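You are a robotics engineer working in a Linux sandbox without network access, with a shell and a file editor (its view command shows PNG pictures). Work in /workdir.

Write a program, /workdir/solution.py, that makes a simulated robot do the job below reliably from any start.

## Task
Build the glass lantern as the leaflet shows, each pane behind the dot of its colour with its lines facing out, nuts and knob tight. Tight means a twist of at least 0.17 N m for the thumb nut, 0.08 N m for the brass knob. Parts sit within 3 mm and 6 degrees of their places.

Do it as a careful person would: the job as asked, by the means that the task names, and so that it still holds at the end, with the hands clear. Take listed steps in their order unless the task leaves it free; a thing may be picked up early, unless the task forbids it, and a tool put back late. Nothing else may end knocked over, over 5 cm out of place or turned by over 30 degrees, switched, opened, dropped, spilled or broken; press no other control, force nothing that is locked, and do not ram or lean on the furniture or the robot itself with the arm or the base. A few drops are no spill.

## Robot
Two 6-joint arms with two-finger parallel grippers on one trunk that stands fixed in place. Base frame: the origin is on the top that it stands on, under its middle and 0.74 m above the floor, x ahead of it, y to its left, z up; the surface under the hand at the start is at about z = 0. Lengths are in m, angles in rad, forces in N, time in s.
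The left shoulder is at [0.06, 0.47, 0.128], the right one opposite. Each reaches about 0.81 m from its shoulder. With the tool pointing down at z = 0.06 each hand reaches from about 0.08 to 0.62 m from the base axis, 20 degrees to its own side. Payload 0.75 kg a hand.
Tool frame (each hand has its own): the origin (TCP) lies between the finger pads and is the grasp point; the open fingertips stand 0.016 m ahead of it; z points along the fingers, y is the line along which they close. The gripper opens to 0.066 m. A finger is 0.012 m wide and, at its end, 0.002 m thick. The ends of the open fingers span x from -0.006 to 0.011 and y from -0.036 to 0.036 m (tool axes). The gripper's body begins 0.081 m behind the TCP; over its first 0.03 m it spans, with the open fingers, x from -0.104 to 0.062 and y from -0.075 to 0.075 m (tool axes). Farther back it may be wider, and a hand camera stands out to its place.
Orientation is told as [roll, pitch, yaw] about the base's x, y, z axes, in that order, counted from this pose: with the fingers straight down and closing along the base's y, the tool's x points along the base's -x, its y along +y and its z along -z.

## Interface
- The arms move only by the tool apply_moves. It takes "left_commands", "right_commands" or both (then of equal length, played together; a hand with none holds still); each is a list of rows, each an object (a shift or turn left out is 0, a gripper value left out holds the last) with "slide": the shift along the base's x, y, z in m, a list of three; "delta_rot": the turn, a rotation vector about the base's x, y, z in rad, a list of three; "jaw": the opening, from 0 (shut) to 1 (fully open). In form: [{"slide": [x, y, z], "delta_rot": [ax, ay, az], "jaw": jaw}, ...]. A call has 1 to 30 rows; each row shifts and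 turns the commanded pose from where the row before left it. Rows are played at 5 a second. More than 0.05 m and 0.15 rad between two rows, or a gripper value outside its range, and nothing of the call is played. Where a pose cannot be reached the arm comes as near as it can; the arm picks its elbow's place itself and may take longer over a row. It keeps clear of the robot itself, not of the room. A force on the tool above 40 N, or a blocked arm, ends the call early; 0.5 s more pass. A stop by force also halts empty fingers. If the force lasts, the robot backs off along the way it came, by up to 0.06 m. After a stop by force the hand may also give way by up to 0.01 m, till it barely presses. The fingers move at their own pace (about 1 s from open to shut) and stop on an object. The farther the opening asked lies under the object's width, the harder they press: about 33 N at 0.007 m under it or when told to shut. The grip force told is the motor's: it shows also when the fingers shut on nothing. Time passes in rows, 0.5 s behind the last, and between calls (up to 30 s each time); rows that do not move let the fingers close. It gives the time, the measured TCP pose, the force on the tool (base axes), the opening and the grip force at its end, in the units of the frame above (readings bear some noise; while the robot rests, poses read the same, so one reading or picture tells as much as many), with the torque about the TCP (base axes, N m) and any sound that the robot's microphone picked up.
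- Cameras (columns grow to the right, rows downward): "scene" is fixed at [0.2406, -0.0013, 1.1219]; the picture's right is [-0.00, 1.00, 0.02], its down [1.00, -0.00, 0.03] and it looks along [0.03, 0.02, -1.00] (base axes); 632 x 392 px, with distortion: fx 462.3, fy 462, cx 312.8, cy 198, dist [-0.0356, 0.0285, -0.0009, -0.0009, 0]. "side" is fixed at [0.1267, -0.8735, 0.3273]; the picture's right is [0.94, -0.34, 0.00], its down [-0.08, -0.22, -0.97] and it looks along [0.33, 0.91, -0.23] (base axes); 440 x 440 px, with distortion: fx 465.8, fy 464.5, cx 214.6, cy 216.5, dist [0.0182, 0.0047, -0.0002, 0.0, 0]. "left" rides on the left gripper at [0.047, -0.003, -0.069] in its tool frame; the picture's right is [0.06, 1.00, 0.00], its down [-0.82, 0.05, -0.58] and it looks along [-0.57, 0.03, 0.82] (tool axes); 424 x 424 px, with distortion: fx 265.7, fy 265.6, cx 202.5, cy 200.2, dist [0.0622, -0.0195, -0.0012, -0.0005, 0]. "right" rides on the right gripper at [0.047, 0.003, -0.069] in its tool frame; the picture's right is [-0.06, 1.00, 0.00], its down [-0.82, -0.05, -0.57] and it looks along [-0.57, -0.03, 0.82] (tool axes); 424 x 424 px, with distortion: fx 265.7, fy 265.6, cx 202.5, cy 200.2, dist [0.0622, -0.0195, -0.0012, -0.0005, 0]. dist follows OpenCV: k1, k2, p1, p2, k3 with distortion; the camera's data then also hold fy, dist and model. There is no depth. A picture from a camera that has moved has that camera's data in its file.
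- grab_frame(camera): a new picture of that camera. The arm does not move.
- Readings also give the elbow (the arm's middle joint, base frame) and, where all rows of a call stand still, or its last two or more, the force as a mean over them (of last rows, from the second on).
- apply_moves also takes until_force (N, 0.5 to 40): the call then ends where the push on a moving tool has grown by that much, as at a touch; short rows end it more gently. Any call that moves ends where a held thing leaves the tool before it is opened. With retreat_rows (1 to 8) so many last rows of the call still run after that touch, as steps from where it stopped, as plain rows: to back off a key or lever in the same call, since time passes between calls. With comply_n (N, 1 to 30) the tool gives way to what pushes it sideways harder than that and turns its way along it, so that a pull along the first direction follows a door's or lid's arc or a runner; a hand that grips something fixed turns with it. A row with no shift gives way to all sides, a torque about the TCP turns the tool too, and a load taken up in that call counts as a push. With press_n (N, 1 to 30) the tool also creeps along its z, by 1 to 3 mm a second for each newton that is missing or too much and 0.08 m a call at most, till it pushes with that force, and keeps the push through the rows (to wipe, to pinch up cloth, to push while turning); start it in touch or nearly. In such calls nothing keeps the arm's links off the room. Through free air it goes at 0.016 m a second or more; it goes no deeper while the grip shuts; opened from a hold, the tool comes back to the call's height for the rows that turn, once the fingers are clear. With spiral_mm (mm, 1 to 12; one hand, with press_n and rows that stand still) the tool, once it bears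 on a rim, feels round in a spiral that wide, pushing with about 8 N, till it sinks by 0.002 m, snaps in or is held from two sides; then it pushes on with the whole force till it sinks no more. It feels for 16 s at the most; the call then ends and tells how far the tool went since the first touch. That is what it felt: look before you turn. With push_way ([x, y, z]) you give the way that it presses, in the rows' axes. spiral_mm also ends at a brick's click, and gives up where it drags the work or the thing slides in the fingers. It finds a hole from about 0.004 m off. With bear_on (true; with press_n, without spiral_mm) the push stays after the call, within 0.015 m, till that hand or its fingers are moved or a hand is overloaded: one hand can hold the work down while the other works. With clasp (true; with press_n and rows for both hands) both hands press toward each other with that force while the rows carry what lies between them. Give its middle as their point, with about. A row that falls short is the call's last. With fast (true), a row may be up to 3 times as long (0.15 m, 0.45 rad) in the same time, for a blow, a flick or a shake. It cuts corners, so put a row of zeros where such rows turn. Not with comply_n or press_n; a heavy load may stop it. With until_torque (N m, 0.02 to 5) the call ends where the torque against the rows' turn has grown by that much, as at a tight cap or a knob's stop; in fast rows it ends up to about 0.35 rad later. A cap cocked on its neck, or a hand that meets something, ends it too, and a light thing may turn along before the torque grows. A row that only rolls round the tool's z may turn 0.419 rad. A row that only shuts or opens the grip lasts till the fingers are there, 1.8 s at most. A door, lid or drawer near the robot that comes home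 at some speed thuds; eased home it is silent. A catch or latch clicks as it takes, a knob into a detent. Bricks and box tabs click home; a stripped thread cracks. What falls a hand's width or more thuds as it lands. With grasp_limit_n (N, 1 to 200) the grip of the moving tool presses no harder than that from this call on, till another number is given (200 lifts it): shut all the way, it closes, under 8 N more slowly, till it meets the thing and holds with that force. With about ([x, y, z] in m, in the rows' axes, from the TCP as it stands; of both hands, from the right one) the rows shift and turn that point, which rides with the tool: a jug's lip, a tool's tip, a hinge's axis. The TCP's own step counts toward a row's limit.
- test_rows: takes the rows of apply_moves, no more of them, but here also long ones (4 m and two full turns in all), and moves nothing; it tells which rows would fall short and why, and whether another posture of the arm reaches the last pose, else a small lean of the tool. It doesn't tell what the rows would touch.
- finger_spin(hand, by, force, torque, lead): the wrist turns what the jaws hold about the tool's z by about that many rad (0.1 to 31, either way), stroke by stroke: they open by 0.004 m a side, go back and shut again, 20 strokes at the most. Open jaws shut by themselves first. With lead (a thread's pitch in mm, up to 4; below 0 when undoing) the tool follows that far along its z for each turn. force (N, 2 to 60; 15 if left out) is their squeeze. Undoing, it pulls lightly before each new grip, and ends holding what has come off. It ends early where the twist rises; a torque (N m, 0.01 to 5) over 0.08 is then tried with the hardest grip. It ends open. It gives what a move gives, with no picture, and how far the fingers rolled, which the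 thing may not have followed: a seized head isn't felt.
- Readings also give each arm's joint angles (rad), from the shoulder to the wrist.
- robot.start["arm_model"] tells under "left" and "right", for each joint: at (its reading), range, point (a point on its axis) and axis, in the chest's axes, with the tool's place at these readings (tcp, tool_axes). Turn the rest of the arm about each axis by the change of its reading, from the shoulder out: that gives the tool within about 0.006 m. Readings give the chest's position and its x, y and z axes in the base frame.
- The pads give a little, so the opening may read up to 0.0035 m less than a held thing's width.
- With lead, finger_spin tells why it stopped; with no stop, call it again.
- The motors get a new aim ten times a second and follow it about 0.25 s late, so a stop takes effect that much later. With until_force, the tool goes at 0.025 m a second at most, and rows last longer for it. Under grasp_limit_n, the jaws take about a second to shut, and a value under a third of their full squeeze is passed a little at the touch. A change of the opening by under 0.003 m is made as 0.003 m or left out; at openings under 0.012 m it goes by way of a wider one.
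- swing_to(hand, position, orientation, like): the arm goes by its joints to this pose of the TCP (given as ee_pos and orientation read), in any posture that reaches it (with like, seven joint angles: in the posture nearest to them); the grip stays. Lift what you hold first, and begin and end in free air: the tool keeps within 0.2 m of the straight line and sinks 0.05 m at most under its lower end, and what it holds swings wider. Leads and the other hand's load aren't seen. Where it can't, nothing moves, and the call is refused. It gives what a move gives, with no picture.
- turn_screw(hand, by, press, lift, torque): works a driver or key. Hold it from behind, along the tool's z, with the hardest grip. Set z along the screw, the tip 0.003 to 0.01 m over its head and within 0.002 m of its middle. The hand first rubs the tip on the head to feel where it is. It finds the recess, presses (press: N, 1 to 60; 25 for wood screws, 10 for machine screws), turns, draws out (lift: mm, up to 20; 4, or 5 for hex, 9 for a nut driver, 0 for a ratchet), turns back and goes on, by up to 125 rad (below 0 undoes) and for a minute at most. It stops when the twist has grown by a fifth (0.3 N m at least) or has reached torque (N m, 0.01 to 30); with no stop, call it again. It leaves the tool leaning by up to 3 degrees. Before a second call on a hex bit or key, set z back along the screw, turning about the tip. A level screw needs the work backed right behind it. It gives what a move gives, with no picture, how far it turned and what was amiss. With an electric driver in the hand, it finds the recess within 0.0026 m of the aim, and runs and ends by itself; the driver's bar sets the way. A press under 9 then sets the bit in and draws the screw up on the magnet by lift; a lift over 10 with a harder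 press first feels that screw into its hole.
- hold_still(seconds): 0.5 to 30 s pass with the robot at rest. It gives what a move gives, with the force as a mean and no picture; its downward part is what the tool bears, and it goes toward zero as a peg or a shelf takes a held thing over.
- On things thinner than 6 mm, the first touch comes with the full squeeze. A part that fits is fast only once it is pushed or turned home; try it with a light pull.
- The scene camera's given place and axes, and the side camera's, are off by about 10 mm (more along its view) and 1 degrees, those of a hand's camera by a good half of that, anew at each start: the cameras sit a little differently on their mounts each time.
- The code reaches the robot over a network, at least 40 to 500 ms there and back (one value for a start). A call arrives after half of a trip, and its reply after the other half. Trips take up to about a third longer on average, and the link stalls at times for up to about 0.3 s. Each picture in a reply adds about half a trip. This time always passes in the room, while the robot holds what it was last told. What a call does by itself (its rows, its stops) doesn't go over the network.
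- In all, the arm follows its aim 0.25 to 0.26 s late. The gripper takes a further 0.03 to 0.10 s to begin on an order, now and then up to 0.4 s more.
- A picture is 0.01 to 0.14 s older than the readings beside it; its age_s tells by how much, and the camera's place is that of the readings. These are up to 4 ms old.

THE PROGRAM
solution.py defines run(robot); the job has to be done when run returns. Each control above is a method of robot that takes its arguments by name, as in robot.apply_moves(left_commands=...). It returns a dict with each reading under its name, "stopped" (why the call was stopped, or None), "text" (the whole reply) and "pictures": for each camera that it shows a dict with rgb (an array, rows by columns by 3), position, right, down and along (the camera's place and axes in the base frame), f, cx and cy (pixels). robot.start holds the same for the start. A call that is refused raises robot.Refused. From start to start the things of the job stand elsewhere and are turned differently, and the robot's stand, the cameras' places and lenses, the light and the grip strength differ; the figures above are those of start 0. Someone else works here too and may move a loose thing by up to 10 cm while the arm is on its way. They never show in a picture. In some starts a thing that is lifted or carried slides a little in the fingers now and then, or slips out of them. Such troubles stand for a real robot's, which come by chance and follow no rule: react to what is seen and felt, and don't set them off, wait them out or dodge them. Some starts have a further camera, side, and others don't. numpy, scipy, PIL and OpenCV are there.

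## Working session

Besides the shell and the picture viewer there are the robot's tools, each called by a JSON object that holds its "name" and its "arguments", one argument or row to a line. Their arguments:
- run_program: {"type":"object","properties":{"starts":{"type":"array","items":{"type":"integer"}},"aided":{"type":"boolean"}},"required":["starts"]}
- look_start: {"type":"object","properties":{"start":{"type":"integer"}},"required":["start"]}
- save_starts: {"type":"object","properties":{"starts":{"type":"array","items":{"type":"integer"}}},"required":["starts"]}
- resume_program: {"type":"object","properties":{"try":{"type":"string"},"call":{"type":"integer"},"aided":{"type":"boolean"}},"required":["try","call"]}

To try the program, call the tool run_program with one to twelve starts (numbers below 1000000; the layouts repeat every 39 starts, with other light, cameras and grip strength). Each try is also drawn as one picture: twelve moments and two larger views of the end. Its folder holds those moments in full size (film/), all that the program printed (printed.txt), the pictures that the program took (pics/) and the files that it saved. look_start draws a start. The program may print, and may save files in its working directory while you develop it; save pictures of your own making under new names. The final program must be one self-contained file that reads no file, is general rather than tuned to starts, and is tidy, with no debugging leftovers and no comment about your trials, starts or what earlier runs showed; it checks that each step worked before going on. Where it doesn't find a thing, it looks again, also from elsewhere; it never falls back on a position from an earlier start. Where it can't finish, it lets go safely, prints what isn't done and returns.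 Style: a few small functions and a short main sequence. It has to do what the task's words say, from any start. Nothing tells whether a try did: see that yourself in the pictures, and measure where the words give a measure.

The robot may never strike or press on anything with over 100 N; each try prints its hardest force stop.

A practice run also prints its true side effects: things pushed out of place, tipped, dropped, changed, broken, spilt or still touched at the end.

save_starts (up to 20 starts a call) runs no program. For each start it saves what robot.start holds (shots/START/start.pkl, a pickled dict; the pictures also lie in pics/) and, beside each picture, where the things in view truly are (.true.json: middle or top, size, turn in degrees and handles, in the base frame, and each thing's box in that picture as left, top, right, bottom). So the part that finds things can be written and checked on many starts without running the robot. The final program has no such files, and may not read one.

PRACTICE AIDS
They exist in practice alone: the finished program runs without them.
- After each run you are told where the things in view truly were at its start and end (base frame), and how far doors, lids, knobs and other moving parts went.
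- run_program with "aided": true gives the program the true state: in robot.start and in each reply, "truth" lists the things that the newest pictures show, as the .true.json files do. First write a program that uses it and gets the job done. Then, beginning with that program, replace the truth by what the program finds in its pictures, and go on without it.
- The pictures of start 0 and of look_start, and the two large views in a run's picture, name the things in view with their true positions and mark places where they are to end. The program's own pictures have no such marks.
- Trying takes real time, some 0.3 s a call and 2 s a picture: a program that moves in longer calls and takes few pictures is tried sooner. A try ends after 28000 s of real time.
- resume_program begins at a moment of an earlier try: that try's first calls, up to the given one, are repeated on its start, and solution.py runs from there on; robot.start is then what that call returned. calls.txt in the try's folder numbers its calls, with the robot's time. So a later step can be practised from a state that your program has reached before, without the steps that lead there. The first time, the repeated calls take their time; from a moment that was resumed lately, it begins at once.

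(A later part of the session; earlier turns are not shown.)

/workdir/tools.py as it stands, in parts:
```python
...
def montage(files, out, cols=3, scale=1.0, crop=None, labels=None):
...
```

```bash
cd /workdir; cat src/c_vision.py src/d_shapes.py src/e_calibrate.py dev/hooks.py dev/x2.py dev/lab.py
```

```text
# ---------------------------------------------------------------- pictures

def camera_pose(picture):
    axes = np.array([picture["right"], picture["down"], picture["along"]]).T
    return pose(picture["position"], Rotation.from_matrix(axes).as_matrix())


def sample(image, uv):
    uv = uv.astype(np.float32)
    return cv2.remap(image, uv[..., 0], uv[..., 1], cv2.INTER_CUBIC, borderMode=cv2.BORDER_REPLICATE)


class View:
    """A picture with its lens, its camera's pose and the bodies that may hide what is behind them."""

    def __init__(self, picture):
        self.image = picture["rgb"].astype(np.float32)
        self.focal = np.array([picture["f"], picture.get("fy", picture["f"])])
        self.centre = np.array([picture["cx"], picture["cy"]])
        self.distortion = np.array(picture.get("dist", np.zeros(5)), float)
        self.pose = camera_pose(picture)
        self.blinds = []

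    def project(self, points):
        p = carry(inv(self.pose), points)
        x, y = np.moveaxis(p[..., :2] / np.maximum(p[..., 2:], 1e-3), -1, 0).clip(-3, 3)
        k1, k2, p1, p2, k3 = self.distortion
        r = np.minimum(x * x + y * y, 2)
        bulge = 1 + r * (k1 + r * (k2 + r * k3))
        return self.centre + self.focal * np.stack([x * bulge + 2 * p1 * x * y + p2 * (r + 2 * x * x),
                                                    y * bulge + 2 * p2 * x * y + p1 * (r + 2 * y * y)], -1)

    def rays(self, uv):
        flat = cv2.undistortPoints(((uv - self.centre) / self.focal).reshape(-1, 1, 2), np.eye(3), self.distortion)
        return np.c_[flat.reshape(-1, 2), np.ones(len(flat))] @ self.pose[:3, :3].T

    def frames(self, uv):
        return ((uv > 3) & (uv < np.array(self.image.shape[1::-1]) - 4)).all(-1)

    def shows(self, points):
        seen = self.frames(self.project(points))
        for solid, T, margin in self.blinds:
            back = inv(T)
            seen[seen] = ~solid.hides(carry(back, points[seen]), carry(back, self.pose[:3, 3]), margin)
        return seen


# An outline is an array with a row for each point on an edge: the point, the edge's direction, a direction
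# across it, and whether the picture gets brighter (1) or darker (-1) that way, or may do either (0).

def circle(radius, height, count, change=0, at=np.zeros(3)):
    angles = (np.arange(count) + 0.5) * 2 * np.pi / count
    out = heading(angles)
    return np.c_[at + radius * out + height * Z, heading(angles + np.pi / 2), out, np.full(count, change)]


def segment(a, b, across, count, change=0):
    a, b = np.array(a, float), np.array(b, float)
    share = (np.arange(count)[:, None] + 0.5) / count
    return np.c_[a + share * (b - a), np.tile(np.r_[(b - a) / norm(b - a), across, change], (count, 1))]


def flanks(profile, eye, count, change=0, at=np.zeros(3)):
    """The silhouette of a body of revolution."""
    lines, eye = [np.zeros((0, 10))], eye - at
    for (r0, z0), (r1, z1) in zip(profile, profile[1:]):
        cosine = (r0 + (r1 - r0) * (eye[2] - z0) / (z1 - z0 + 1e-9)) / (norm(eye[:2]) + 1e-9)
        for side in (1, -1) if abs(cosine) < 1 else ():
            out = heading(bearing(eye) + side * np.arccos(cosine))
            lines.append(segment(at + r0 * out + z0 * Z, at + r1 * out + z1 * Z, out, count, change))
    return np.vstack(lines)


def outline_in(view, shape, T):
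    """What a view shows of a shape's outline at a pose: points, pixels, normals and brightness changes."""
    eye = carry(inv(T), view.pose[:3, 3])
    outline = shape.outline(eye)
    for solid in shape.solids:
        outline = outline[~solid.hides(outline[:, :3], eye, -0.0002)]
    outline = outline[view.shows(carry(T, outline[:, :3]))]
    points = carry(T, outline[:, :3])
    uv = view.project(points)
    along, across = (view.project(points + 1e-4 * outline[:, i:i + 3] @ T[:3, :3].T) - uv for i in (3, 6))
    normal = along[:, ::-1] * [1, -1] / (norm(along, axis=1, keepdims=True) + 1e-12)
    return points, uv, normal * np.where((normal * across).sum(1) < 0, -1, 1)[:, None], outline[:, 9]


def nearest_edges(view, uv, normal, change, span):
    """For each pixel, how far along its normal the likeliest edge lies, and how clear that edge is."""
    steps = np.arange(-span - 1, span + 1.01, 0.5)
    line = uv[:, None] + steps[:, None] * normal[:, None]
    profile = sum(sample(view.image, line + side * normal[:, None, ::-1] * [1, -1]) for side in (-1, 0, 1)) / 3
    slope = profile[:, 2:] - profile[:, :-2]
    strength = norm(slope, axis=2) * (change[:, None] * slope.sum(2) >= 0)
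    strength *= 100 / (profile[:, 1:-1].max(2).clip(0) + 40)
    before, peak, after, steps = strength[:, :-2], strength[:, 1:-1], strength[:, 2:], steps[2:-2]
    score = np.minimum(peak, 25) * ((peak >= before) & (peak > after)) * np.exp(-(steps / span) ** 2)
    best = np.arange(len(uv)), score.argmax(1)
    bend = np.minimum(before[best] - 2 * peak[best] + after[best], -1e-6)
    clarity = np.clip((peak[best] - 3) / 12, 0, 1) * (score[best] > 0)
    return (steps[best[1]] + 0.25 * (before[best] - after[best]) / bend) * (clarity > 0), clarity


def fit(views, shape, T, freedom, frame=None, spans=(8, 5, 3, 2, 2)):
    """Shifts and turns a pose till the shape's outline lies on the edges in the views.

    The freedom is the expected error along and about the frame's axes. Gives the new pose, the share of the
    outline that found an edge, and the information matrix."""
    frame = T if frame is None else frame
    local, prior, x = inv(frame) @ T, np.diag(1 / np.array(freedom) ** 2), np.zeros(6)
    for span in spans:
        moved, rows = frame @ motion(x), []
        for view in views:
            points, uv, normal, change = outline_in(view, shape, moved @ local)
            if len(points):
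                pull = np.stack([((view.project(points + 1e-5 * axis) - uv) * normal).sum(1) / 1e-5
                                 for axis in moved[:3, :3].T], 1)
                rows.append(np.c_[pull, np.cross(carry(inv(moved), points), pull),
                                  np.stack(nearest_edges(view, uv, normal, change, span), 1)])
        if sum(map(len, rows)) < 10:
            return T, 0.0, prior
        rows = np.vstack(rows)
        J, offset, clarity, dx = rows[:, :6], rows[:, 6], rows[:, 7], np.zeros(6)
        for _ in range(4):
            weight = 2 * clarity / (1 + (3 * (offset - J @ dx) / span) ** 2) ** 2
            information = J.T @ (J * weight[:, None]) + prior
            dx = np.linalg.solve(information, J.T @ (weight * offset) - prior @ x)
        x += dx
    return frame @ motion(x) @ local, np.mean((np.abs(offset - J @ dx) < 1) * np.sqrt(clarity)), information


# ---------------------------------------------------------------- the parts

COLOURS = ["red", "orange", "yellow", "green", "blue", "purple"]
BASE_TOP = 0.018
ROD_CIRCLE = 0.072
PANE_CIRCLE = ROD_CIRCLE * np.cos(SIXTH / 2)
RODS = [ROD_CIRCLE * heading((k + 0.5) * SIXTH) for k in range(6)]
ROD_TOPS = [0.131, 0.143] * 3


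class Shape:
    def __init__(self, outline, *solids):
        self.outline, self.solids = outline, solids
        self.points = np.vstack([solid.points for solid in solids])


def base_outline(eye):
    rim = circle(0.096, BASE_TOP - 0.0034, 90, 1)
    rim[(rim[:, 6:9] * (eye - rim[:, :3])).sum(1) > 0, 2] = 0
    lines = [rim]
    for k in range(6):
        out, along = heading(k * SIXTH), heading(k * SIXTH + np.pi / 2)
        lines.append(circle(0.0095, BASE_TOP, 14, -1, 0.08 * out))
        for side in (1, -1):
            middle = (PANE_CIRCLE + side * 0.0018) * out + (BASE_TOP + 0.0044) * Z
            lines.append(segment(middle - 0.026 * along, middle + 0.026 * along, side * out, 8, -1))
    return np.vstack(lines)


def turned_shape(profile, *marks):
    """A shape from a convex (radius, height) profile, with further circles as (radius, height, change)."""
    circles = [circle(r, z, 32) for r, z in profile] + [circle(r, z, 12, change) for r, z, change in marks]
    return Shape(lambda eye: np.vstack(circles + [flanks(profile, eye, 8)]), lathe(profile))


SHAPES = {
    "base": Shape(base_outline, lathe([(0.096, 0), (0.096, BASE_TOP - 0.0034)], sides=24),
                  *[lathe([(0.003, BASE_TOP), (0.003, top)], rod, 6) for rod, top in zip(RODS, ROD_TOPS)]),
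}


class Part:
    def __init__(self, kind, T, colour=None):
        self.kind, self.pose, self.colour = kind, T, colour
        self.shape = SHAPES[kind]


# ---------------------------------------------------------------- looking and calibrating

def hand_view(arm, picture):
    """The view of a hand's camera, at its true pose."""
    view = View(picture)
    view.told, view.bracket = view.pose, inv(arm.forward(arm.q)) @ view.pose
    arm.q = arm.joints(view.told @ inv(arm.bracket))
    view.pose = arm.tcp @ arm.mount
    view.blinds = [(solid, arm.tcp @ T, 0.0015) for solid, T in hand_solids(arm.opening)[:2]]
    return view


def snap(arm):
    return hand_view(arm, arm.robot.grab_frame(camera=arm.side)["pictures"][arm.side])


def viewpoint(arm, target, azimuth, lean, distance):
    """A tool pose whose camera has the target in the clear part of its picture."""
    axes = tool_axes(azimuth, lean)
    eye = target - distance * axes @ [-np.sin(0.35), 0, np.cos(0.35)]
    return arm.within_reach(pose(eye - axes @ arm.mount[:3, 3], axes), target)


def calibrate(arms, base):
    """Solves for the joint offsets, the cameras' mounts and the base's pose from all sightings of the base."""
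    start = upright(base.pose[:3, 3] * [1, 1, 0], bearing(base.pose[:3, 0]))
    spread = np.r_[0.05, 0.05, 0.2, np.tile([0.03] * 6 + [0.005] * 3 + [0.01] * 3, len(arms))]

    for arm in arms:
        if arm.sightings:
            arm.bracket = motion(np.mean([six_of(view.bracket) for view, _, _ in arm.sightings], 0))
    sightings = [[(arm.joints(view.told @ inv(arm.bracket)), seen, weight) for view, seen, weight in arm.sightings]
                 for arm in arms]

    def unpack(x):
        return start @ upright([x[0], x[1], 0], x[2]), x[3:].reshape(-1, 2, 6)

    def misfit(x):
        T, errors = unpack(x)
        return np.concatenate([x / spread] + [
            weight @ six_of(inv(arm.forward(q + offsets) @ arm.bracket @ motion(shift) @ seen) @ T)
            for arm, (offsets, shift), own in zip(arms, errors, sightings) for q, seen, weight in own])

    base.pose, errors = unpack(least_squares(misfit, 0 * spread, x_scale=spread, loss="soft_l1", f_scale=2).x)
    for arm, (offsets, shift) in zip(arms, errors):
        arm.offsets, arm.mount = offsets, arm.bracket @ motion(shift)


def record_sighting(arm, view, T, information):
    floor = np.diag([2e-4] * 3 + [5e-4] * 3) ** 2
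    arm.sightings.append((view, inv(view.pose) @ T, np.linalg.cholesky(inv(inv(information) + floor)).T))


# ================================================================ DEV
import pickle, base64, traceback, time, copy, zlib
np.set_printoptions(precision=4, suppress=True, linewidth=170)
LOG = []; REPLIES = []; CALLS = [0]
MM = np.array([1e3, 1e3, 1e3, 57.3, 57.3, 57.3])


class Proxy:
    def __init__(s, robot):
        s._r = robot; s.start = robot.start; s.Refused = robot.Refused

    def __getattr__(s, name):
        if name.startswith('__'): raise AttributeError(name)
        f = getattr(s._r, name)

        def call(**kw):
            r = f(**kw); CALLS[0] += 1
            q = dict(r); q['pictures'] = {k: dict(p, rgb=cv2.imencode('.png', p['rgb'])[1]) for k, p in (r.get('pictures') or {}).items()}
            REPLIES.append((CALLS[0], name, kw, q))
            if r.get('stopped'): print('  [%d] STOP' % CALLS[0], name, r['stopped'])
            return r
        return call


def note(kind, **kw):
    LOG.append(dict(kind=kind, call=CALLS[0], **kw))


def dump(robot):
    pickle.dump(dict(log=LOG, replies=REPLIES, start=dict(robot.start)), open('log.pkl', 'wb'))


def truth(robot, word):
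    return [(np.array(t['centre']), np.radians(t['yaw']), t['name']) for t in robot.start['truth'] if word in t['name']]


def coarse_shift(view, shape, T, rad=45):
    points, uv, n, change = outline_in(view, shape, T)
    G = cv2.GaussianBlur(view.image.max(2), (0, 0), 1.5)
    gx, gy = cv2.Sobel(G, cv2.CV_32F, 1, 0), cv2.Sobel(G, cv2.CV_32F, 0, 1); m = np.hypot(gx, gy) + 40
    gx, gy = np.pad(gx / m, rad), np.pad(gy / m, rad); S = np.zeros((2 * rad + 1,) * 2)
    for (x, y), nn, sg in zip(uv.round().astype(int), n, change):
        d = gx[y:y + 2 * rad + 1, x:x + 2 * rad + 1] * nn[0] + gy[y:y + 2 * rad + 1, x:x + 2 * rad + 1] * nn[1]
        S += d * sg if sg else .5 * np.abs(d)
    y, x = np.unravel_index(S.argmax(), S.shape); c = uv.mean(0); a, b = view.rays(np.array([c, c + [x - rad, y - rad]]))
    return turned_about(T, view.pose[:3, 3], np.cross(a / norm(a), b / norm(b)))


def park(arm):
    p = arm.shoulder * [1, 1, 0] + [.19, .08 * np.sign(arm.shoulder[1]), .28]
    arm.go(pose(arm.tcp[:3, 3] * [1, 1, 0] + Z * max(.24, arm.tcp[2, 3]), arm.tcp[:3, :3]), pose(p, tool_axes(0.)))


def shot(arm, tag):
    v = snap(arm); note('view', tag=tag, side=arm.side, q=arm.q, pose=v.pose, tcp=arm.tcp, opening=arm.opening); return v


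def settle(arm, G, n=4):
    for i in range(n):
        e = six_of(inv(G) @ arm.tcp) * MM
        print('   settle', i, e.round(2))
        arm.go(G)


def run(robot):
    robot = Proxy(robot)
    try: main(robot)
    except Exception: traceback.print_exc(file=__import__('sys').stdout)
    dump(robot)


VIEWS = [(0, 0, .3, .30), (0, 0, .6, .36), (1.4, 0, .3, .28), (-1.4, 0, .3, .28), (0, 0, 0, .25), (2.6, 0, .6, .28), (.7, 1.2, .45, .27), (-.7, -1.2, .45, .27)]


def main(robot):
    arms = L, R = Arm(robot, 'left'), Arm(robot, 'right')
    for a in arms: park(a)
    scene = View(robot.grab_frame(camera='scene')['pictures']['scene']); note('scene')
    c, yaw, _ = truth(robot, 'base')[0]
    base = Part('base', upright(c * [1, 1, 0], yaw - np.pi / 2)); B0 = base.pose
    for a in arms:
        for az, tw, lean, d in VIEWS:
            t = base.pose[:3, 3] + Z * .02; r = a.radial(t)
            G = viewpoint(a, t, r + az, tipping(r + tw, lean), d)
            if G[2, 3] < .175: G = a.within_reach(lifted(G, .175 - G[2, 3]))
            if not a.reaches(G): print('skip', az, tw, lean); continue
            a.go(G); v = shot(a, 'base')
            T = coarse_shift(v, base.shape, base.pose)
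            T, share, H = fit([v], base.shape, T, [.02] * 3 + [.1] * 3)
            print(a.side[0], az, tw, 'share %.2f' % share, (six_of(inv(base.pose) @ T) * MM).round(2), 'miss', (six_of(inv(G) @ a.tcp) * MM).round(1))
            if share > .5: record_sighting(a, v, T, H); calibrate(arms, base)
        print(a.offsets * 1e3, six_of(inv(a.bracket) @ a.mount) * 1e3, six_of(inv(B0) @ base.pose) * MM)
        closeups(robot, a, base, scene)
        park(a)
    note('cal', cal=[(a.offsets, a.mount, a.bracket) for a in arms], base=base.pose)


def feat(im):
    L = np.log(im.clip(0) + 12); F = np.stack([L[..., 0] - L[..., 1], L[..., 1] - L[..., 2], L[..., 1]], -1)
    return F - np.median(F[(F[..., 2] > 4.7) & (F[..., 1] > .18) & (F[..., 1] < .42)], 0)


def blob(v, kind, near, z):
    F = feat(cv2.GaussianBlur(v.image, (0, 0), .8))
    m = (F[..., 1] > .25) & (F[..., 0] < .22) if kind == 'brass' else (F[..., 0] > .25) & (F[..., 1] > 0)
    m = cv2.morphologyEx(m.astype(np.uint8), cv2.MORPH_CLOSE, np.ones((5, 5)))
    k, lab, st, c = cv2.connectedComponentsWithStats(m); d = v.rays(c[1:]); e = v.pose[:3, 3]
    P = e - d * ((e[2] - z) / d[:, 2])[:, None]; P = P[st[1:, 4] > 40]
    return P[norm(P[:, :2] - near[:2], axis=1).argmin()]


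def around(a, t, tag, views):
    r = a.radial(t)
    for az, lean, d in views:
        G = viewpoint(a, t, r + az, tipping(r + az, lean), d)
        if not a.reaches(G): print('skip', tag, az, lean); continue
        up = lambda T: a.within_reach(lifted(T, max(0, .17 - T[2, 3])))
        a.go(up(a.tcp), up(G), G); v = shot(a, tag); LOG[-1]['target'] = t
    a.go(up(a.tcp))
    return v


def closeups(robot, a, base, scene):
    if a.side == 'right':
        for tag, kind, p, z in (('cap', 'copper', [.52, -.345], .025), ('knob', 'brass', [.46, -.265], .015)):
            t = np.r_[p, z]; v = around(a, t, tag + '0', [(0, 0, .25)]); t = blob(v, kind, t, z); print(tag, t)
            around(a, t, tag, [(0, 0, .15), (1.57, 0, .15), (-1.57, 0, .15), (1.8 if tag == 'cap' else -.9, .75, .165), (1.8 if tag == 'cap' else -.9, .4, .15)])
        for tag in ('cup', 'votive'):
            t = truth(robot, tag)[0][0]
            around(a, t, tag, [(0, 0, .17), (1.57, 0, .17), (-1.57 if tag == 'cup' else .3, .7, .18)])
        t = truth(robot, 'red pane')[0][0] + Z * .03
        around(a, t, 'pane', [(-.6, 0, .19), (2.4, 0, .19), (1, .5, .25), (-2, .5, .25)])
    else:
        t = np.array([.25, .345, .02]); v = around(a, t, 'nut0', [(0, 0, .25)]); t = blob(v, 'brass', t, .022); print('nut', t)
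        around(a, t, 'nut', [(-1, 0, .14), (2.1, 0, .14), (.5, .75, .15), (.5, .4, .14)])
        t = truth(robot, 'post')[1][0] * [1, 1, 0] + Z * .12
        around(a, t, 'post', [(0, 0, .125), (1.57, 0, .125), (-1.57, 0, .125), (0, .6, .14)])
        t = truth(robot, 'ring')[0][0]
        around(a, t, 'ring', [(0, 0, .2), (1.57, 0, .2), (0, .7, .22)])
        for k in range(6):
            t = carry(base.pose, RODS[k] + Z * ROD_TOPS[k])
            if t[1] > base.pose[1, 3]: around(a, t, 'rod%d' % k, [(0, 0, .125), (1.57, 0, .125), (0, .7, .135)])
import pickle, glob, numpy as np, cv2, sys
import solution as s
from solution import *
from tools import *
np.set_printoptions(precision=4, suppress=True, linewidth=170)
MM = np.array([1e3, 1e3, 1e3, 57.3, 57.3, 57.3])
class Run:
    def __init__(r, d):
        G = pickle.load(open(glob.glob(f'runs/{d}*/log.pkl')[0] if not d.endswith('.pkl') else d, 'rb')) if 'start' not in d else pickle.load(open(f'runs/{d}/log.pkl','rb'))
        r.log = G['log']; r.start = G['start']; r.replies = {n: (name, kw, q) for n, name, kw, q in G['replies']}
    def picture(r, call):
        p = dict(list(r.replies[call][2]['pictures'].values())[0]); p['rgb'] = cv2.imdecode(p['rgb'], 1); return p
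    def notes(r, kind, **kw): return [e for e in r.log if e['kind'] == kind and all(e.get(k) == v for k, v in kw.items())]
def canvas(v, sc=2, gamma=.7):
    return cv2.resize((255 * (v.image[..., ::-1].clip(0,255) / 255.) ** gamma).astype(np.uint8), None, fx=sc, fy=sc, interpolation=cv2.INTER_CUBIC)
def dots(im, uv, sc=2, col=(0, 255, 0), r=.9):
    for p in uv:
        if np.all(np.abs(p) < 2000): cv2.circle(im, tuple(int(x) for x in ((p + .5) * sc - .5) * 16), int(16*r), col, -1, cv2.LINE_AA, 4)
    return im
def overlay(v, shape, T, sc=2, im=None, col=(0,255,0)):
    return dots(canvas(v, sc) if im is None else im, outline_in(v, shape, T)[1], sc, col)
def zoom(v, centre, half, size=400, gamma=.7, marks=()):
    c = v.project(np.array(centre)); k = size / (2 * half)
    A = np.array([[k, 0, size / 2 - k * c[0]], [0, k, size / 2 - k * c[1]]])
    im = cv2.warpAffine((255 * (v.image[..., ::-1].clip(0,255) / 255.) ** gamma).astype(np.uint8), A, (size, size), flags=cv2.INTER_CUBIC)
    for uv, col in zip(marks, [(0,255,0),(255,0,255),(255,255,0)]):
        for p in uv @ A[:, :2].T + A[:, 2]:
            if np.all(np.abs(p) < 2000): cv2.circle(im, tuple(int(x) for x in p * 16), 18, col, -1, cv2.LINE_AA, 4)
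    return im
```

```bash
cd /workdir; cat dev/dims.py tools.py; ls runs runs/010_start0; cat shots/0/pics/000_scene.true.json | head -c 3000
```

```text
from dev.lab import *
r=Run('010_start0')
def V(e):
    v=View(r.picture(e['call']));v.pose=e['pose'];v.blinds=[(so,e['tcp']@T,.0015) for so,T in hand_solids(e['opening'])[:2]];return v
def fitdims(views,build,D,T,free=(0,1),spans=(14,10,6,4,3,-3,-2,-2,-2),show=None):
    "build(D,eye)->outline, solids"
    keys=list(D);x=np.zeros(len(keys)+6);sig=np.r_[[.003]*len(keys),[(.01,.2)[i>2] if i in free else 1e-6 for i in range(6)]]
    def pts(x,v):
        d={k:D[k]+x[i] for i,k in enumerate(keys)};P=T@motion(x[-6:]);o,so=build(d,carry(inv(T),v.pose[:3,3]));return o,so,P
    for span in spans:
        rows=[];sig[:len(keys)]=.003 if span<0 else 1e-5;span=abs(span)
        for v in views:
            o,so,P=pts(x,v);eye=carry(inv(P),v.pose[:3,3]);k=v.shows(carry(P,o[:,:3]))
            for q in so:k&=~q.hides(o[:,:3],eye,-.0002)
            p=carry(P,o[k,:3]);uv=v.project(p);al,ac=(v.project(p+1e-4*o[k,i:i+3]@P[:3,:3].T)-uv for i in(3,6))
            n=al[:,::-1]*[1,-1]/norm(al,axis=1,keepdims=True);n*=np.where((n*ac).sum(1)<0,-1,1)[:,None]
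            off,cl=nearest_edges(v,uv,n,o[k,9],span);J=[]
            for d in np.eye(len(x))*1e-6:
                o2,_,P2=pts(x+d,v);J.append(((v.project(carry(P2,o2[k,:3]))-uv)*n).sum(1)/1e-6 if len(o2)==len(o) else 0*off)
            rows.append(np.c_[np.array(J).T,off,cl])
        rows=np.vstack(rows);J,off,cl=rows[:,:-2],rows[:,-2],rows[:,-1];dx=0*x
        for _ in range(4):
            w=2*cl/(1+(3*(off-J@dx)/span)**2)**2;H=J.T@(J*w[:,None])+np.diag(sig**-2);dx=np.linalg.solve(H,J.T@(w*off)-x/sig**2)
        x+=dx
    print({k:float(round((D[k]+x[i])*1e3,2)) for i,k in enumerate(keys)},(six_of(T@motion(x[-6:]))*MM).round(1),'res %.2f'%np.median(np.abs(off-J@dx)))
    for v in views:
        o,so,P=pts(x,v);eye=carry(inv(P),v.pose[:3,3]);k=v.shows(carry(P,o[:,:3]))
        for q in so:k&=~q.hides(o[:,:3],eye,-.0002)
        if show:c=P[:3,3]+Z*show[0];IMS.append(zoom(v,c,show[1]*266/norm(c-v.pose[:3,3]),300,marks=[v.project(carry(P,o[k,:3]))]))
    return T@motion(x[-6:])
IMS=[]
def get(tag):
    E=r.notes('view',tag=tag);return [V(e) for e in E],upright(E[0]['target']*[1,1,0])
def cap(d,eye):
    body=[(d['rb'],d['zf']),(d['rb'],d['zr'])];roof=[(d['rr'],d['zr']),(.003,d['za'])];stud=[(d['rs'],d['za']),(d['rs'],d['zs'])]
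    return np.vstack([circle(d['rf'],d['zf'],40),circle(d['rr'],d['zr'],40),flanks(body,eye,6),flanks(roof,eye,8),flanks(stud,eye,6),circle(d['rs']-.001,d['zs']+.001,10),circle(d['rs'],d['za'],10)]),[lathe(body,sides=24),lathe(roof,sides=24),lathe(stud)]
def knob(d,eye):
    neck=[(d['rn'],0),(d['rn'],d['z1'])];body=[(d['r'],d['z1']),(d['r'],d['z2']),(.001,d['z3'])]
    return np.vstack([circle(d['rn'],0,20),circle(d['r'],d['z1'],32),circle(d['r'],d['z2'],32),flanks(neck,eye,6),flanks(body,eye,8)]),[lathe(neck,sides=24),lathe(body,sides=24)]
def nut(d,eye):
    body=[(d['r'],.014),(d['r'],.014+d['h'])]
    return np.vstack([circle(d['r'],.014,32),circle(d['r'],.014+d['h'],32),circle(d['hole'],.014+d['h2'],16,1),flanks(body,eye,8)]),[lathe([(d['r'],.014),(d['r'],.013+d['h'])],sides=24)]
def candle(d,eye):
    body=[(d['r'],0),(d['r'],d['h'])]
    return np.vstack([circle(d['r'],0,32),circle(d['r'],d['h'],32),flanks(body,eye,8)]),[lathe(body,sides=24)]
def cup(d,eye):
    body=[(d['r'],0),(d['r'],d['h'])];b=circle(d['r'],0,32)
    return np.vstack([b[(b[:,6:9]*eye).sum(1)>0.02],circle(d['r'],d['h'],32),circle(d['ri'],d['h'],32),circle(d['ri'],d['f'],32),flanks(body,eye,8)]),[]
def post(d,eye):
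    z=d['top'];L=[circle(d['hole'],z,16,1)];c=circle(d['r'],z,48);k=np.ones(48,bool)
    for a in(SIXTH,-SIXTH):
        o,t=heading(a),heading(a+np.pi/2);k&=c[:,6:9]@o<.93
        L+=[segment(o*d['g']-t*d['w']*.8+z*Z,o*d['g']+t*d['w']*.8+z*Z,o,6)]+[segment(o*(d['g']+.0007)+q*t*d['w']+z*Z,o*.0105+q*t*d['w']+z*Z,-q*t,5) for q in(1,-1)]
    return np.vstack(L+[c[k]]),[]
def ring(d,eye):
    z=d['top'];L=[circle(d['r'],z,90),circle(d['ri'],z,40,-1)]+[circle(d['hole'],z,12,1,d['c']*heading((k+.5)*SIXTH)) for k in range(6)]
    return np.vstack(L+[circle(d['r'],z-.008,90)]),[lathe([(d['r'],z-.008),(d['r'],z)],sides=48)]
def pane(d,eye):
    w,t,z=d['w'],d['t'],d['top'];L=[]
    for q in(1,-1):
        L+=[segment([-w*.95,q*t,z],[w*.95,q*t,z],q*Y,16),segment([q*w,-t*.7,z],[q*w,t*.7,z],q*X,3)]+[segment([q*w,p*t,.04],[q*w,p*t,z],q*X,10) for p in(1,-1)]
    return np.vstack(L),[box((-w,w),(-t,t),(0,z))]
if __name__=='__main__':
  v,T=get('cap');fitdims(v,cap,dict(rf=.034,zf=.0066,rb=.021,rr=.026,zr=.026,za=.036,rs=.003,zs=.043),upright([.5302,-.3575,0]),show=(.025,.045));del IMS[-5:-2]
  v,T=get('knob');fitdims(v,knob,dict(rn=.008,z1=.01,r=.0125,z2=.022,z3=.028),upright([.4652,-.272,0]),spans=(3,-2,-2,-2),show=(.016,.024));del IMS[-5:-2]
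  v,T=get('cup');fitdims(v,cup,dict(r=.025,h=.032,ri=.0225,f=.003),upright([.4195,-.1805,0]),spans=(3,2,2,-2,-2),show=(.016,.04));del IMS[-3]
  v,T=get('post');fitdims(v,post,dict(r=.012,top=.12,hole=.0033,g=.006,w=.004),upright([.328,.2899,0],np.radians(188)),(0,1,5),spans=(5,4,3,-3,-2,-2),show=(.12,.018));del IMS[-4]
  v,T=get('ring');fitdims(v,ring,dict(r=.088,top=.024,hole=.0038,c=.072,ri=.027),upright([.5663,.3701,0],np.radians(-112-90+1)),(0,1,5),show=(.02,.1));del IMS[-3]
  v,T=get('pane');fitdims(v,pane,dict(w=.029,t=.003,top=.112),upright([.2644,-.3101,0],np.radians(-167.5)),(0,1,3,5),spans=(3,2,2,-2,-2),show=(.09,.07));del IMS[-4]
  montage(IMS,'tmp/m1.png',5)
import cv2, numpy as np, glob, json, pickle
def montage(files, out, cols=3, scale=1.0, crop=None, labels=None):
    ims=[]
    for i,f in enumerate(files):
        im=cv2.imread(f) if isinstance(f,str) else f.copy()
        if crop: im=im[crop[1]:crop[3],crop[0]:crop[2]]
        if scale!=1: im=cv2.resize(im,None,fx=scale,fy=scale,interpolation=cv2.INTER_CUBIC if scale>1 else cv2.INTER_AREA)
        im=np.ascontiguousarray(im)
        lab=labels[i] if labels else (f.split('/')[-1] if isinstance(f,str) else str(i))
        cv2.putText(im,str(lab),(3,14),0,0.5,(0,0,0),3); cv2.putText(im,str(lab),(3,14),0,0.5,(0,255,255),1)
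        ims.append(im)
    h=max(i.shape[0] for i in ims); w=max(i.shape[1] for i in ims)
    rows=(len(ims)+cols-1)//cols
    M=np.zeros((rows*h,cols*w,3),np.uint8)
    for k,im in enumerate(ims):
        r,c=divmod(k,cols); M[r*h:r*h+im.shape[0],c*w:c*w+im.shape[1]]=im
    cv2.imwrite(out,M)
def plot(series, out, w=900,h=420, cols=2):
    """series: list of (title, [(x,y),...])"""
    ims=[]
    C=[(255,0,0),(0,0,255),(0,150,0),(0,140,255),(200,0,200),(0,0,0),(150,150,0)]
    for title,S in series:
        im=np.full((h,w,3),255,np.uint8)
        X=np.concatenate([np.asarray(s[0],float) for s in S]);Y=np.concatenate([np.asarray(s[1],float) for s in S])
        x0,x1,y0,y1=X.min(),X.max()+1e-9,Y.min(),Y.max()+1e-9
        fx=lambda x:(50+(np.asarray(x)-x0)/(x1-x0)*(w-70)).astype(int); fy=lambda y:(h-25-(np.asarray(y)-y0)/(y1-y0)*(h-50)).astype(int)
        def ticks(a,b):
            s=10**np.floor(np.log10((b-a)/5)); s*=min(k for k in(1,2,5,10) if (b-a)/(s*k)<=10)
            return np.arange(np.ceil(a/s),np.floor(b/s)+1)*s
        for t in ticks(x0,x1): cv2.line(im,(int(fx(t)),20),(int(fx(t)),h-20),(225,225,225)); cv2.putText(im,'%g'%round(t,6),(int(fx(t))-10,h-6),0,0.4,(0,0,0))
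        for t in ticks(y0,y1): cv2.line(im,(45,int(fy(t))),(w-15,int(fy(t))),(225,225,225)); cv2.putText(im,'%g'%round(t,6),(2,int(fy(t))+4),0,0.4,(0,0,0))
        for k,s in enumerate(S):
            P=np.c_[fx(s[0]),fy(s[1])].astype(np.int32)
            if len(s)<3: cv2.polylines(im,[P],False,C[k%7],1,cv2.LINE_AA)
            for p in P: cv2.circle(im,(int(p[0]),int(p[1])),2,C[k%7],-1)
        cv2.putText(im,title,(60,14),0,0.5,(0,0,0)); ims.append(im)
    montage(ims,out,cols,labels=[' ']*len(ims))
runs:
003_start0
004_start0
004_start1
004_start2
004_start3
005_start0
005_start5
006_start0
007_start0
007_start5
007_start6
008_start0
009_start0
009_start16
009_start25
009_start6
010_start0

runs/010_start0:
calls.txt
film
film.png
log.pkl
pics
printed.txt
solution.py
{"time_s": 0.0, "things": [{"name": "slate lantern base", "centre": [0.256, -0.02, 0.072], "size": [0.19, 0.19, 0.143], "yaw": 170.0, "tilt": 0, "foot_top_z": [0.0, 0.143], "box": [258, 149, 333, 229]}, {"name": "grooved post", "centre": [0.31, 0.352, 0.067], "size": [0.024, 0.024, 0.106], "yaw": 8.0, "tilt": 0, "foot_top_z": [0.014, 0.12], "box": [447, 204, 473, 217]}, {"name": "grooved post", "centre": [0.319, 0.288, 0.067], "size": [0.024, 0.024, 0.106], "yaw": 8.0, "tilt": 0, "foot_top_z": [0.014, 0.12], "box": [420, 208, 443, 222]}, {"name": "grooved post", "centre": [0.328, 0.224, 0.067], "size": [0.024, 0.024, 0.106], "yaw": 8.0, "tilt": 0, "foot_top_z": [0.014, 0.12], "box": [394, 213, 414, 227]}, {"name": "grooved post", "centre": [0.369, 0.361, 0.067], "size": [0.024, 0.024, 0.106], "yaw": 8.0, "tilt": 0, "foot_top_z": [0.014, 0.12], "box": [451, 228, 477, 244]}, {"name": "grooved post", "centre": [0.378, 0.297, 0.067], "size": [0.024, 0.024, 0.106], "yaw": 8.0, "tilt": 0, "foot_top_z": [0.014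, 0.12], "box": [424, 232, 447, 249]}, {"name": "grooved post", "centre": [0.388, 0.232, 0.067], "size": [0.024, 0.024, 0.106], "yaw": 8.0, "tilt": 0, "foot_top_z": [0.014, 0.12], "box": [398, 237, 418, 254]}, {"name": "red pane", "centre": [0.263, -0.309, 0.062], "size": [0.058, 0.006, 0.1], "yaw": -167.0, "tilt": 0, "foot_top_z": [0.012, 0.112], "box": [160, 182, 180, 209]}, {"name": "orange pane", "centre": [0.235, -0.192, 0.062], "size": [0.058, 0.006, 0.1], "yaw": -167.0, "tilt": 0, "foot_top_z": [0.012, 0.112], "box": [213, 168, 229, 195]}, {"name": "yellow pane", "centre": [0.281, -0.386, 0.062], "size": [0.058, 0.006, 0.1], "yaw": -167.0, "tilt": 0, "foot_top_z": [0.012, 0.112], "box": [125, 191, 148, 218]}, {"name": "green pane", "centre": [0.244, -0.231, 0.062], "size": [0.058, 0.006, 0.1], "yaw": -167.0, "tilt": 0, "foot_top_z": [0.012, 0.112], "box": [196, 173, 213, 200]}, {"name": "blue pane", "centre": [0.272, -0.348, 0.062], "size": [0.058, 0.006, 0.1], "yaw": -167.0, "tilt": 0, "foot_top_z": [0.012, 0.112], "box": [143, 186, 164, 213]}, {"name": "purple pane", "centre": [0.254, -0.27, 0.062], "size": [0.058, 0.006, 0.1], "yaw": -167.0, "tilt": 0, "foot_top_z": [0.012, 0.112], "box": [178, 177, 197, 204]}, {"name": "glass candle cup", "centre": [0.416, -0.177, 0.016], "size": [0.05, 0.05, 0.032], "yaw": -16.0, "tilt": 0, "foot_top_z": [0.0, 0.032], "box": [222, 246, 245, 269]}, {"name": "votive candle", "centre": [0.399, -0.393, 0.025], "size": [0.04, 0.039, 0.05], "yaw": 49.0, "tilt": 0, "foot_top_z": [0.0, 0.05], "box": [131, 242, 154, 255]}, {"name": "top ring", "centre": [0.558, 0.368, 0.02], "size": [0.176, 0.176, 0.008], "yaw": -112.0, "tilt": 0, "foot_top_z": [0.016, 0.024], "box": [423, 275, 496, 347]}]}
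```

View /workdir/start0/pics/000_scene.png

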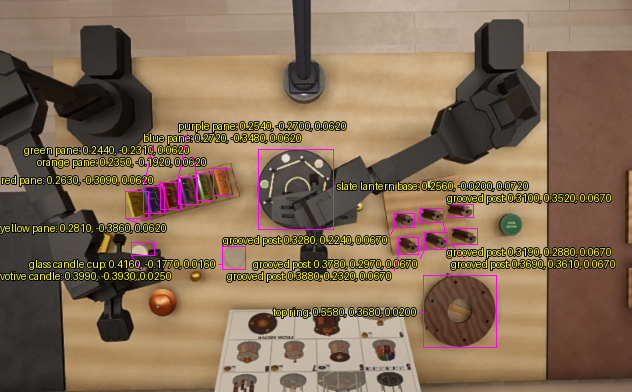

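View /workdir/start0/pics/000_side.png

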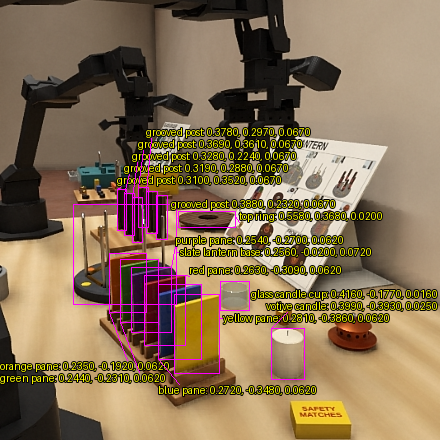

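```bash
cd /workdir; python3 -c "
from tools import *
montage(['shots/%d/pics/000_scene.png'%i for i in (1,4,10,12,16,25,27,34,36,38,7,20)],'tmp/m1.png',3,0.85,crop=(30,40,600,392),labels=(1,4,10,12,16,25,27,34,36,38,7,20))
import pickle,numpy as np
for i in range(0,39,6):
    s=pickle.load(open('shots/%d/start.pkl'%i,'rb'));print(i,np.round(np.array(s['arm_model']['left']['point'][1])+s['chest position'],3),np.round(np.array(s['arm_model']['right']['point'][1])+s['chest position'],3))
B=[]
for i in range(39):
    t=json.load(open('shots/%d/pics/000_scene.true.json'%i))['things']
    B+=[(i,)+tuple(x['centre'][:2]) for x in t if 'base' in x['name']]
print(sorted(B,key=lambda b:b[1]))
"; cat runs/010_start0/printed.txt | head -30
```

```text
0 [0.06  0.47  0.128] [ 0.06  -0.47   0.128]
6 [0.06  0.47  0.128] [ 0.06  -0.47   0.128]
12 [0.06  0.47  0.128] [ 0.06  -0.47   0.128]
18 [0.06  0.47  0.128] [ 0.06  -0.47   0.128]
24 [0.06  0.47  0.128] [ 0.06  -0.47   0.128]
30 [0.06  0.47  0.128] [ 0.06  -0.47   0.128]
36 [0.06  0.47  0.128] [ 0.06  -0.47   0.128]
[(32, 0.176, 0.024), (19, 0.177, -0.019), (24, 0.181, 0.02), (22, 0.19, -0.006), (7, 0.198, -0.024), (5, 0.2, 0.03), (17, 0.22, 0.024), (31, 0.221, -0.011), (10, 0.231, 0.03), (26, 0.233, 0.038), (35, 0.246, 0.017), (11, 0.248, -0.01), (0, 0.256, -0.02), (1, 0.268, -0.009), (23, 0.271, -0.033), (15, 0.274, -0.04), (3, 0.281, -0.025), (27, 0.281, 0.059), (21, 0.296, -0.029), (36, 0.3, 0.05), (37, 0.307, -0.063), (8, 0.314, 0.033), (12, 0.324, 0.041), (33, 0.334, -0.063), (16, 0.339, 0.039), (14, 0.346, -0.004), (20, 0.349, -0.008), (29, 0.351, -0.017), (30, 0.354, 0.016), (34, 0.359, 0.026), (13, 0.369, 0.011), (28, 0.371, -0.05), (2, 0.374, 0.027), (38, 0.374, 0.062), (9, 0.376, 0.042), (18, 0.386, -0.053), (25, 0.39, 0.049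), (4, 0.395, 0.058), (6, 0.414, 0.032)]
l 0 0 share 0.98 [12.08  8.55 -0.65  3.01 -0.82  2.02] miss [ 0.9  1.9  1.1 -0.5 -0.3  0.3]
l 0 0 share 0.96 [-0.08  0.37 -0.11  0.26  0.2  -0.23] miss [ 1.3  2.2 -1.8  0.2  0.2 -0. ]
l 1.4 0 share 1.00 [-4.2  -5.12  1.79 -0.35 -0.01  0.14] miss [ 1.2 -1.9  1.4 -0.2  0.1 -0.3]
l -1.4 0 share 0.98 [ 0.67  0.25 -0.38 -0.14 -0.43  0.15] miss [ 2.8 -0.2  1.   0.3 -0.2 -0.1]
l 0 0 share 0.96 [-0.07  0.03  0.16  0.23  0.01 -0.06] miss [-1.2 -0.3  0.2 -0.4  0.1  0.4]
l 2.6 0 share 0.99 [ 0.04 -0.33  0.26  0.21 -0.02 -0.06] miss [-2.6 -1.4 -1.2  0.2  0.1 -0.1]
l 0.7 1.2 share 0.97 [-0.14  0.41  0.35 -0.43 -0.15  0.15] miss [-0.2 -0.8 -0.6  0.2  0.1  0.2]
l -0.7 -1.2 share 0.98 [-0.29  0.3   0.73  0.29  0.15  0.02] miss [ 2.4  3.2 -0.4 -0.3  0.  -0.4]
[ -0.044   -3.6342   9.2257  13.3916 -45.2655  39.6862] [ 4.5108 -1.6369  5.5407 -0.9826  6.0692  8.2537] [ 2.6136 -9.9048  0.      0.      0.     -0.1814]
nut [0.2636 0.3403 0.022 ]
r 0 0 share 0.97 [-8.44  7.07  0.12  1.24  0.25 -2.51] miss [-0.1 -0.6  2.   0.2  0.6 -0.4]
r 0 0 share 0.83 [ 0.92 -1.2  -0.74  0.15 -0.25 -0.62] miss [ 0.8 -1.  -2.4 -0.  -0.3  0.6]
r 1.4 0 share 0.96 [-1.87  5.86 -0.24  0.87  0.73  0.01] miss [ 0.3 -0.7  1.5 -0.5  0.2 -0.3]
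r -1.4 0 share 0.99 [-0.05  0.17  0.11 -0.03  0.2   0.12] miss [ 1.4  1.3  0.5  0.7 -0.2 -0.1]
r 0 0 share 0.98 [-0.08 -0.23  0.17  0.12  0.06  0.11] miss [ 0.1  0.8  0.3 -0.5  0.3  0.3]
r 2.6 0 share 0.98 [-0.64  0.26 -0.19  0.58 -0.02  0.22] miss [-0.6  2.1 -1.4 -0.1 -0.3  0.2]
r 0.7 1.2 share 0.97 [-0.16 -0.04 -0.39  0.13 -0.02 -0.15] miss [-0.2 -1.4  0.9  0.2  0.1  0.1]
r -0.7 -1.2 share 0.93 [ 0.18  0.31  0.17 -0.26  0.    0.07] miss [ 1.1  3.2 -1.5  0.  -0.  -0.4]
[  0.9975  -2.7603   9.4816 -17.6209 -30.8731 -29.6881] [ 0.6814  1.6342  1.2889 15.335   8.7497  1.8562] [-0.1804 -5.6966  0.      0.      0.     -0.6655]
cap [ 0.5245 -0.3591  0.025 ]
knob [ 0.463  -0.2725  0.015 ]
```

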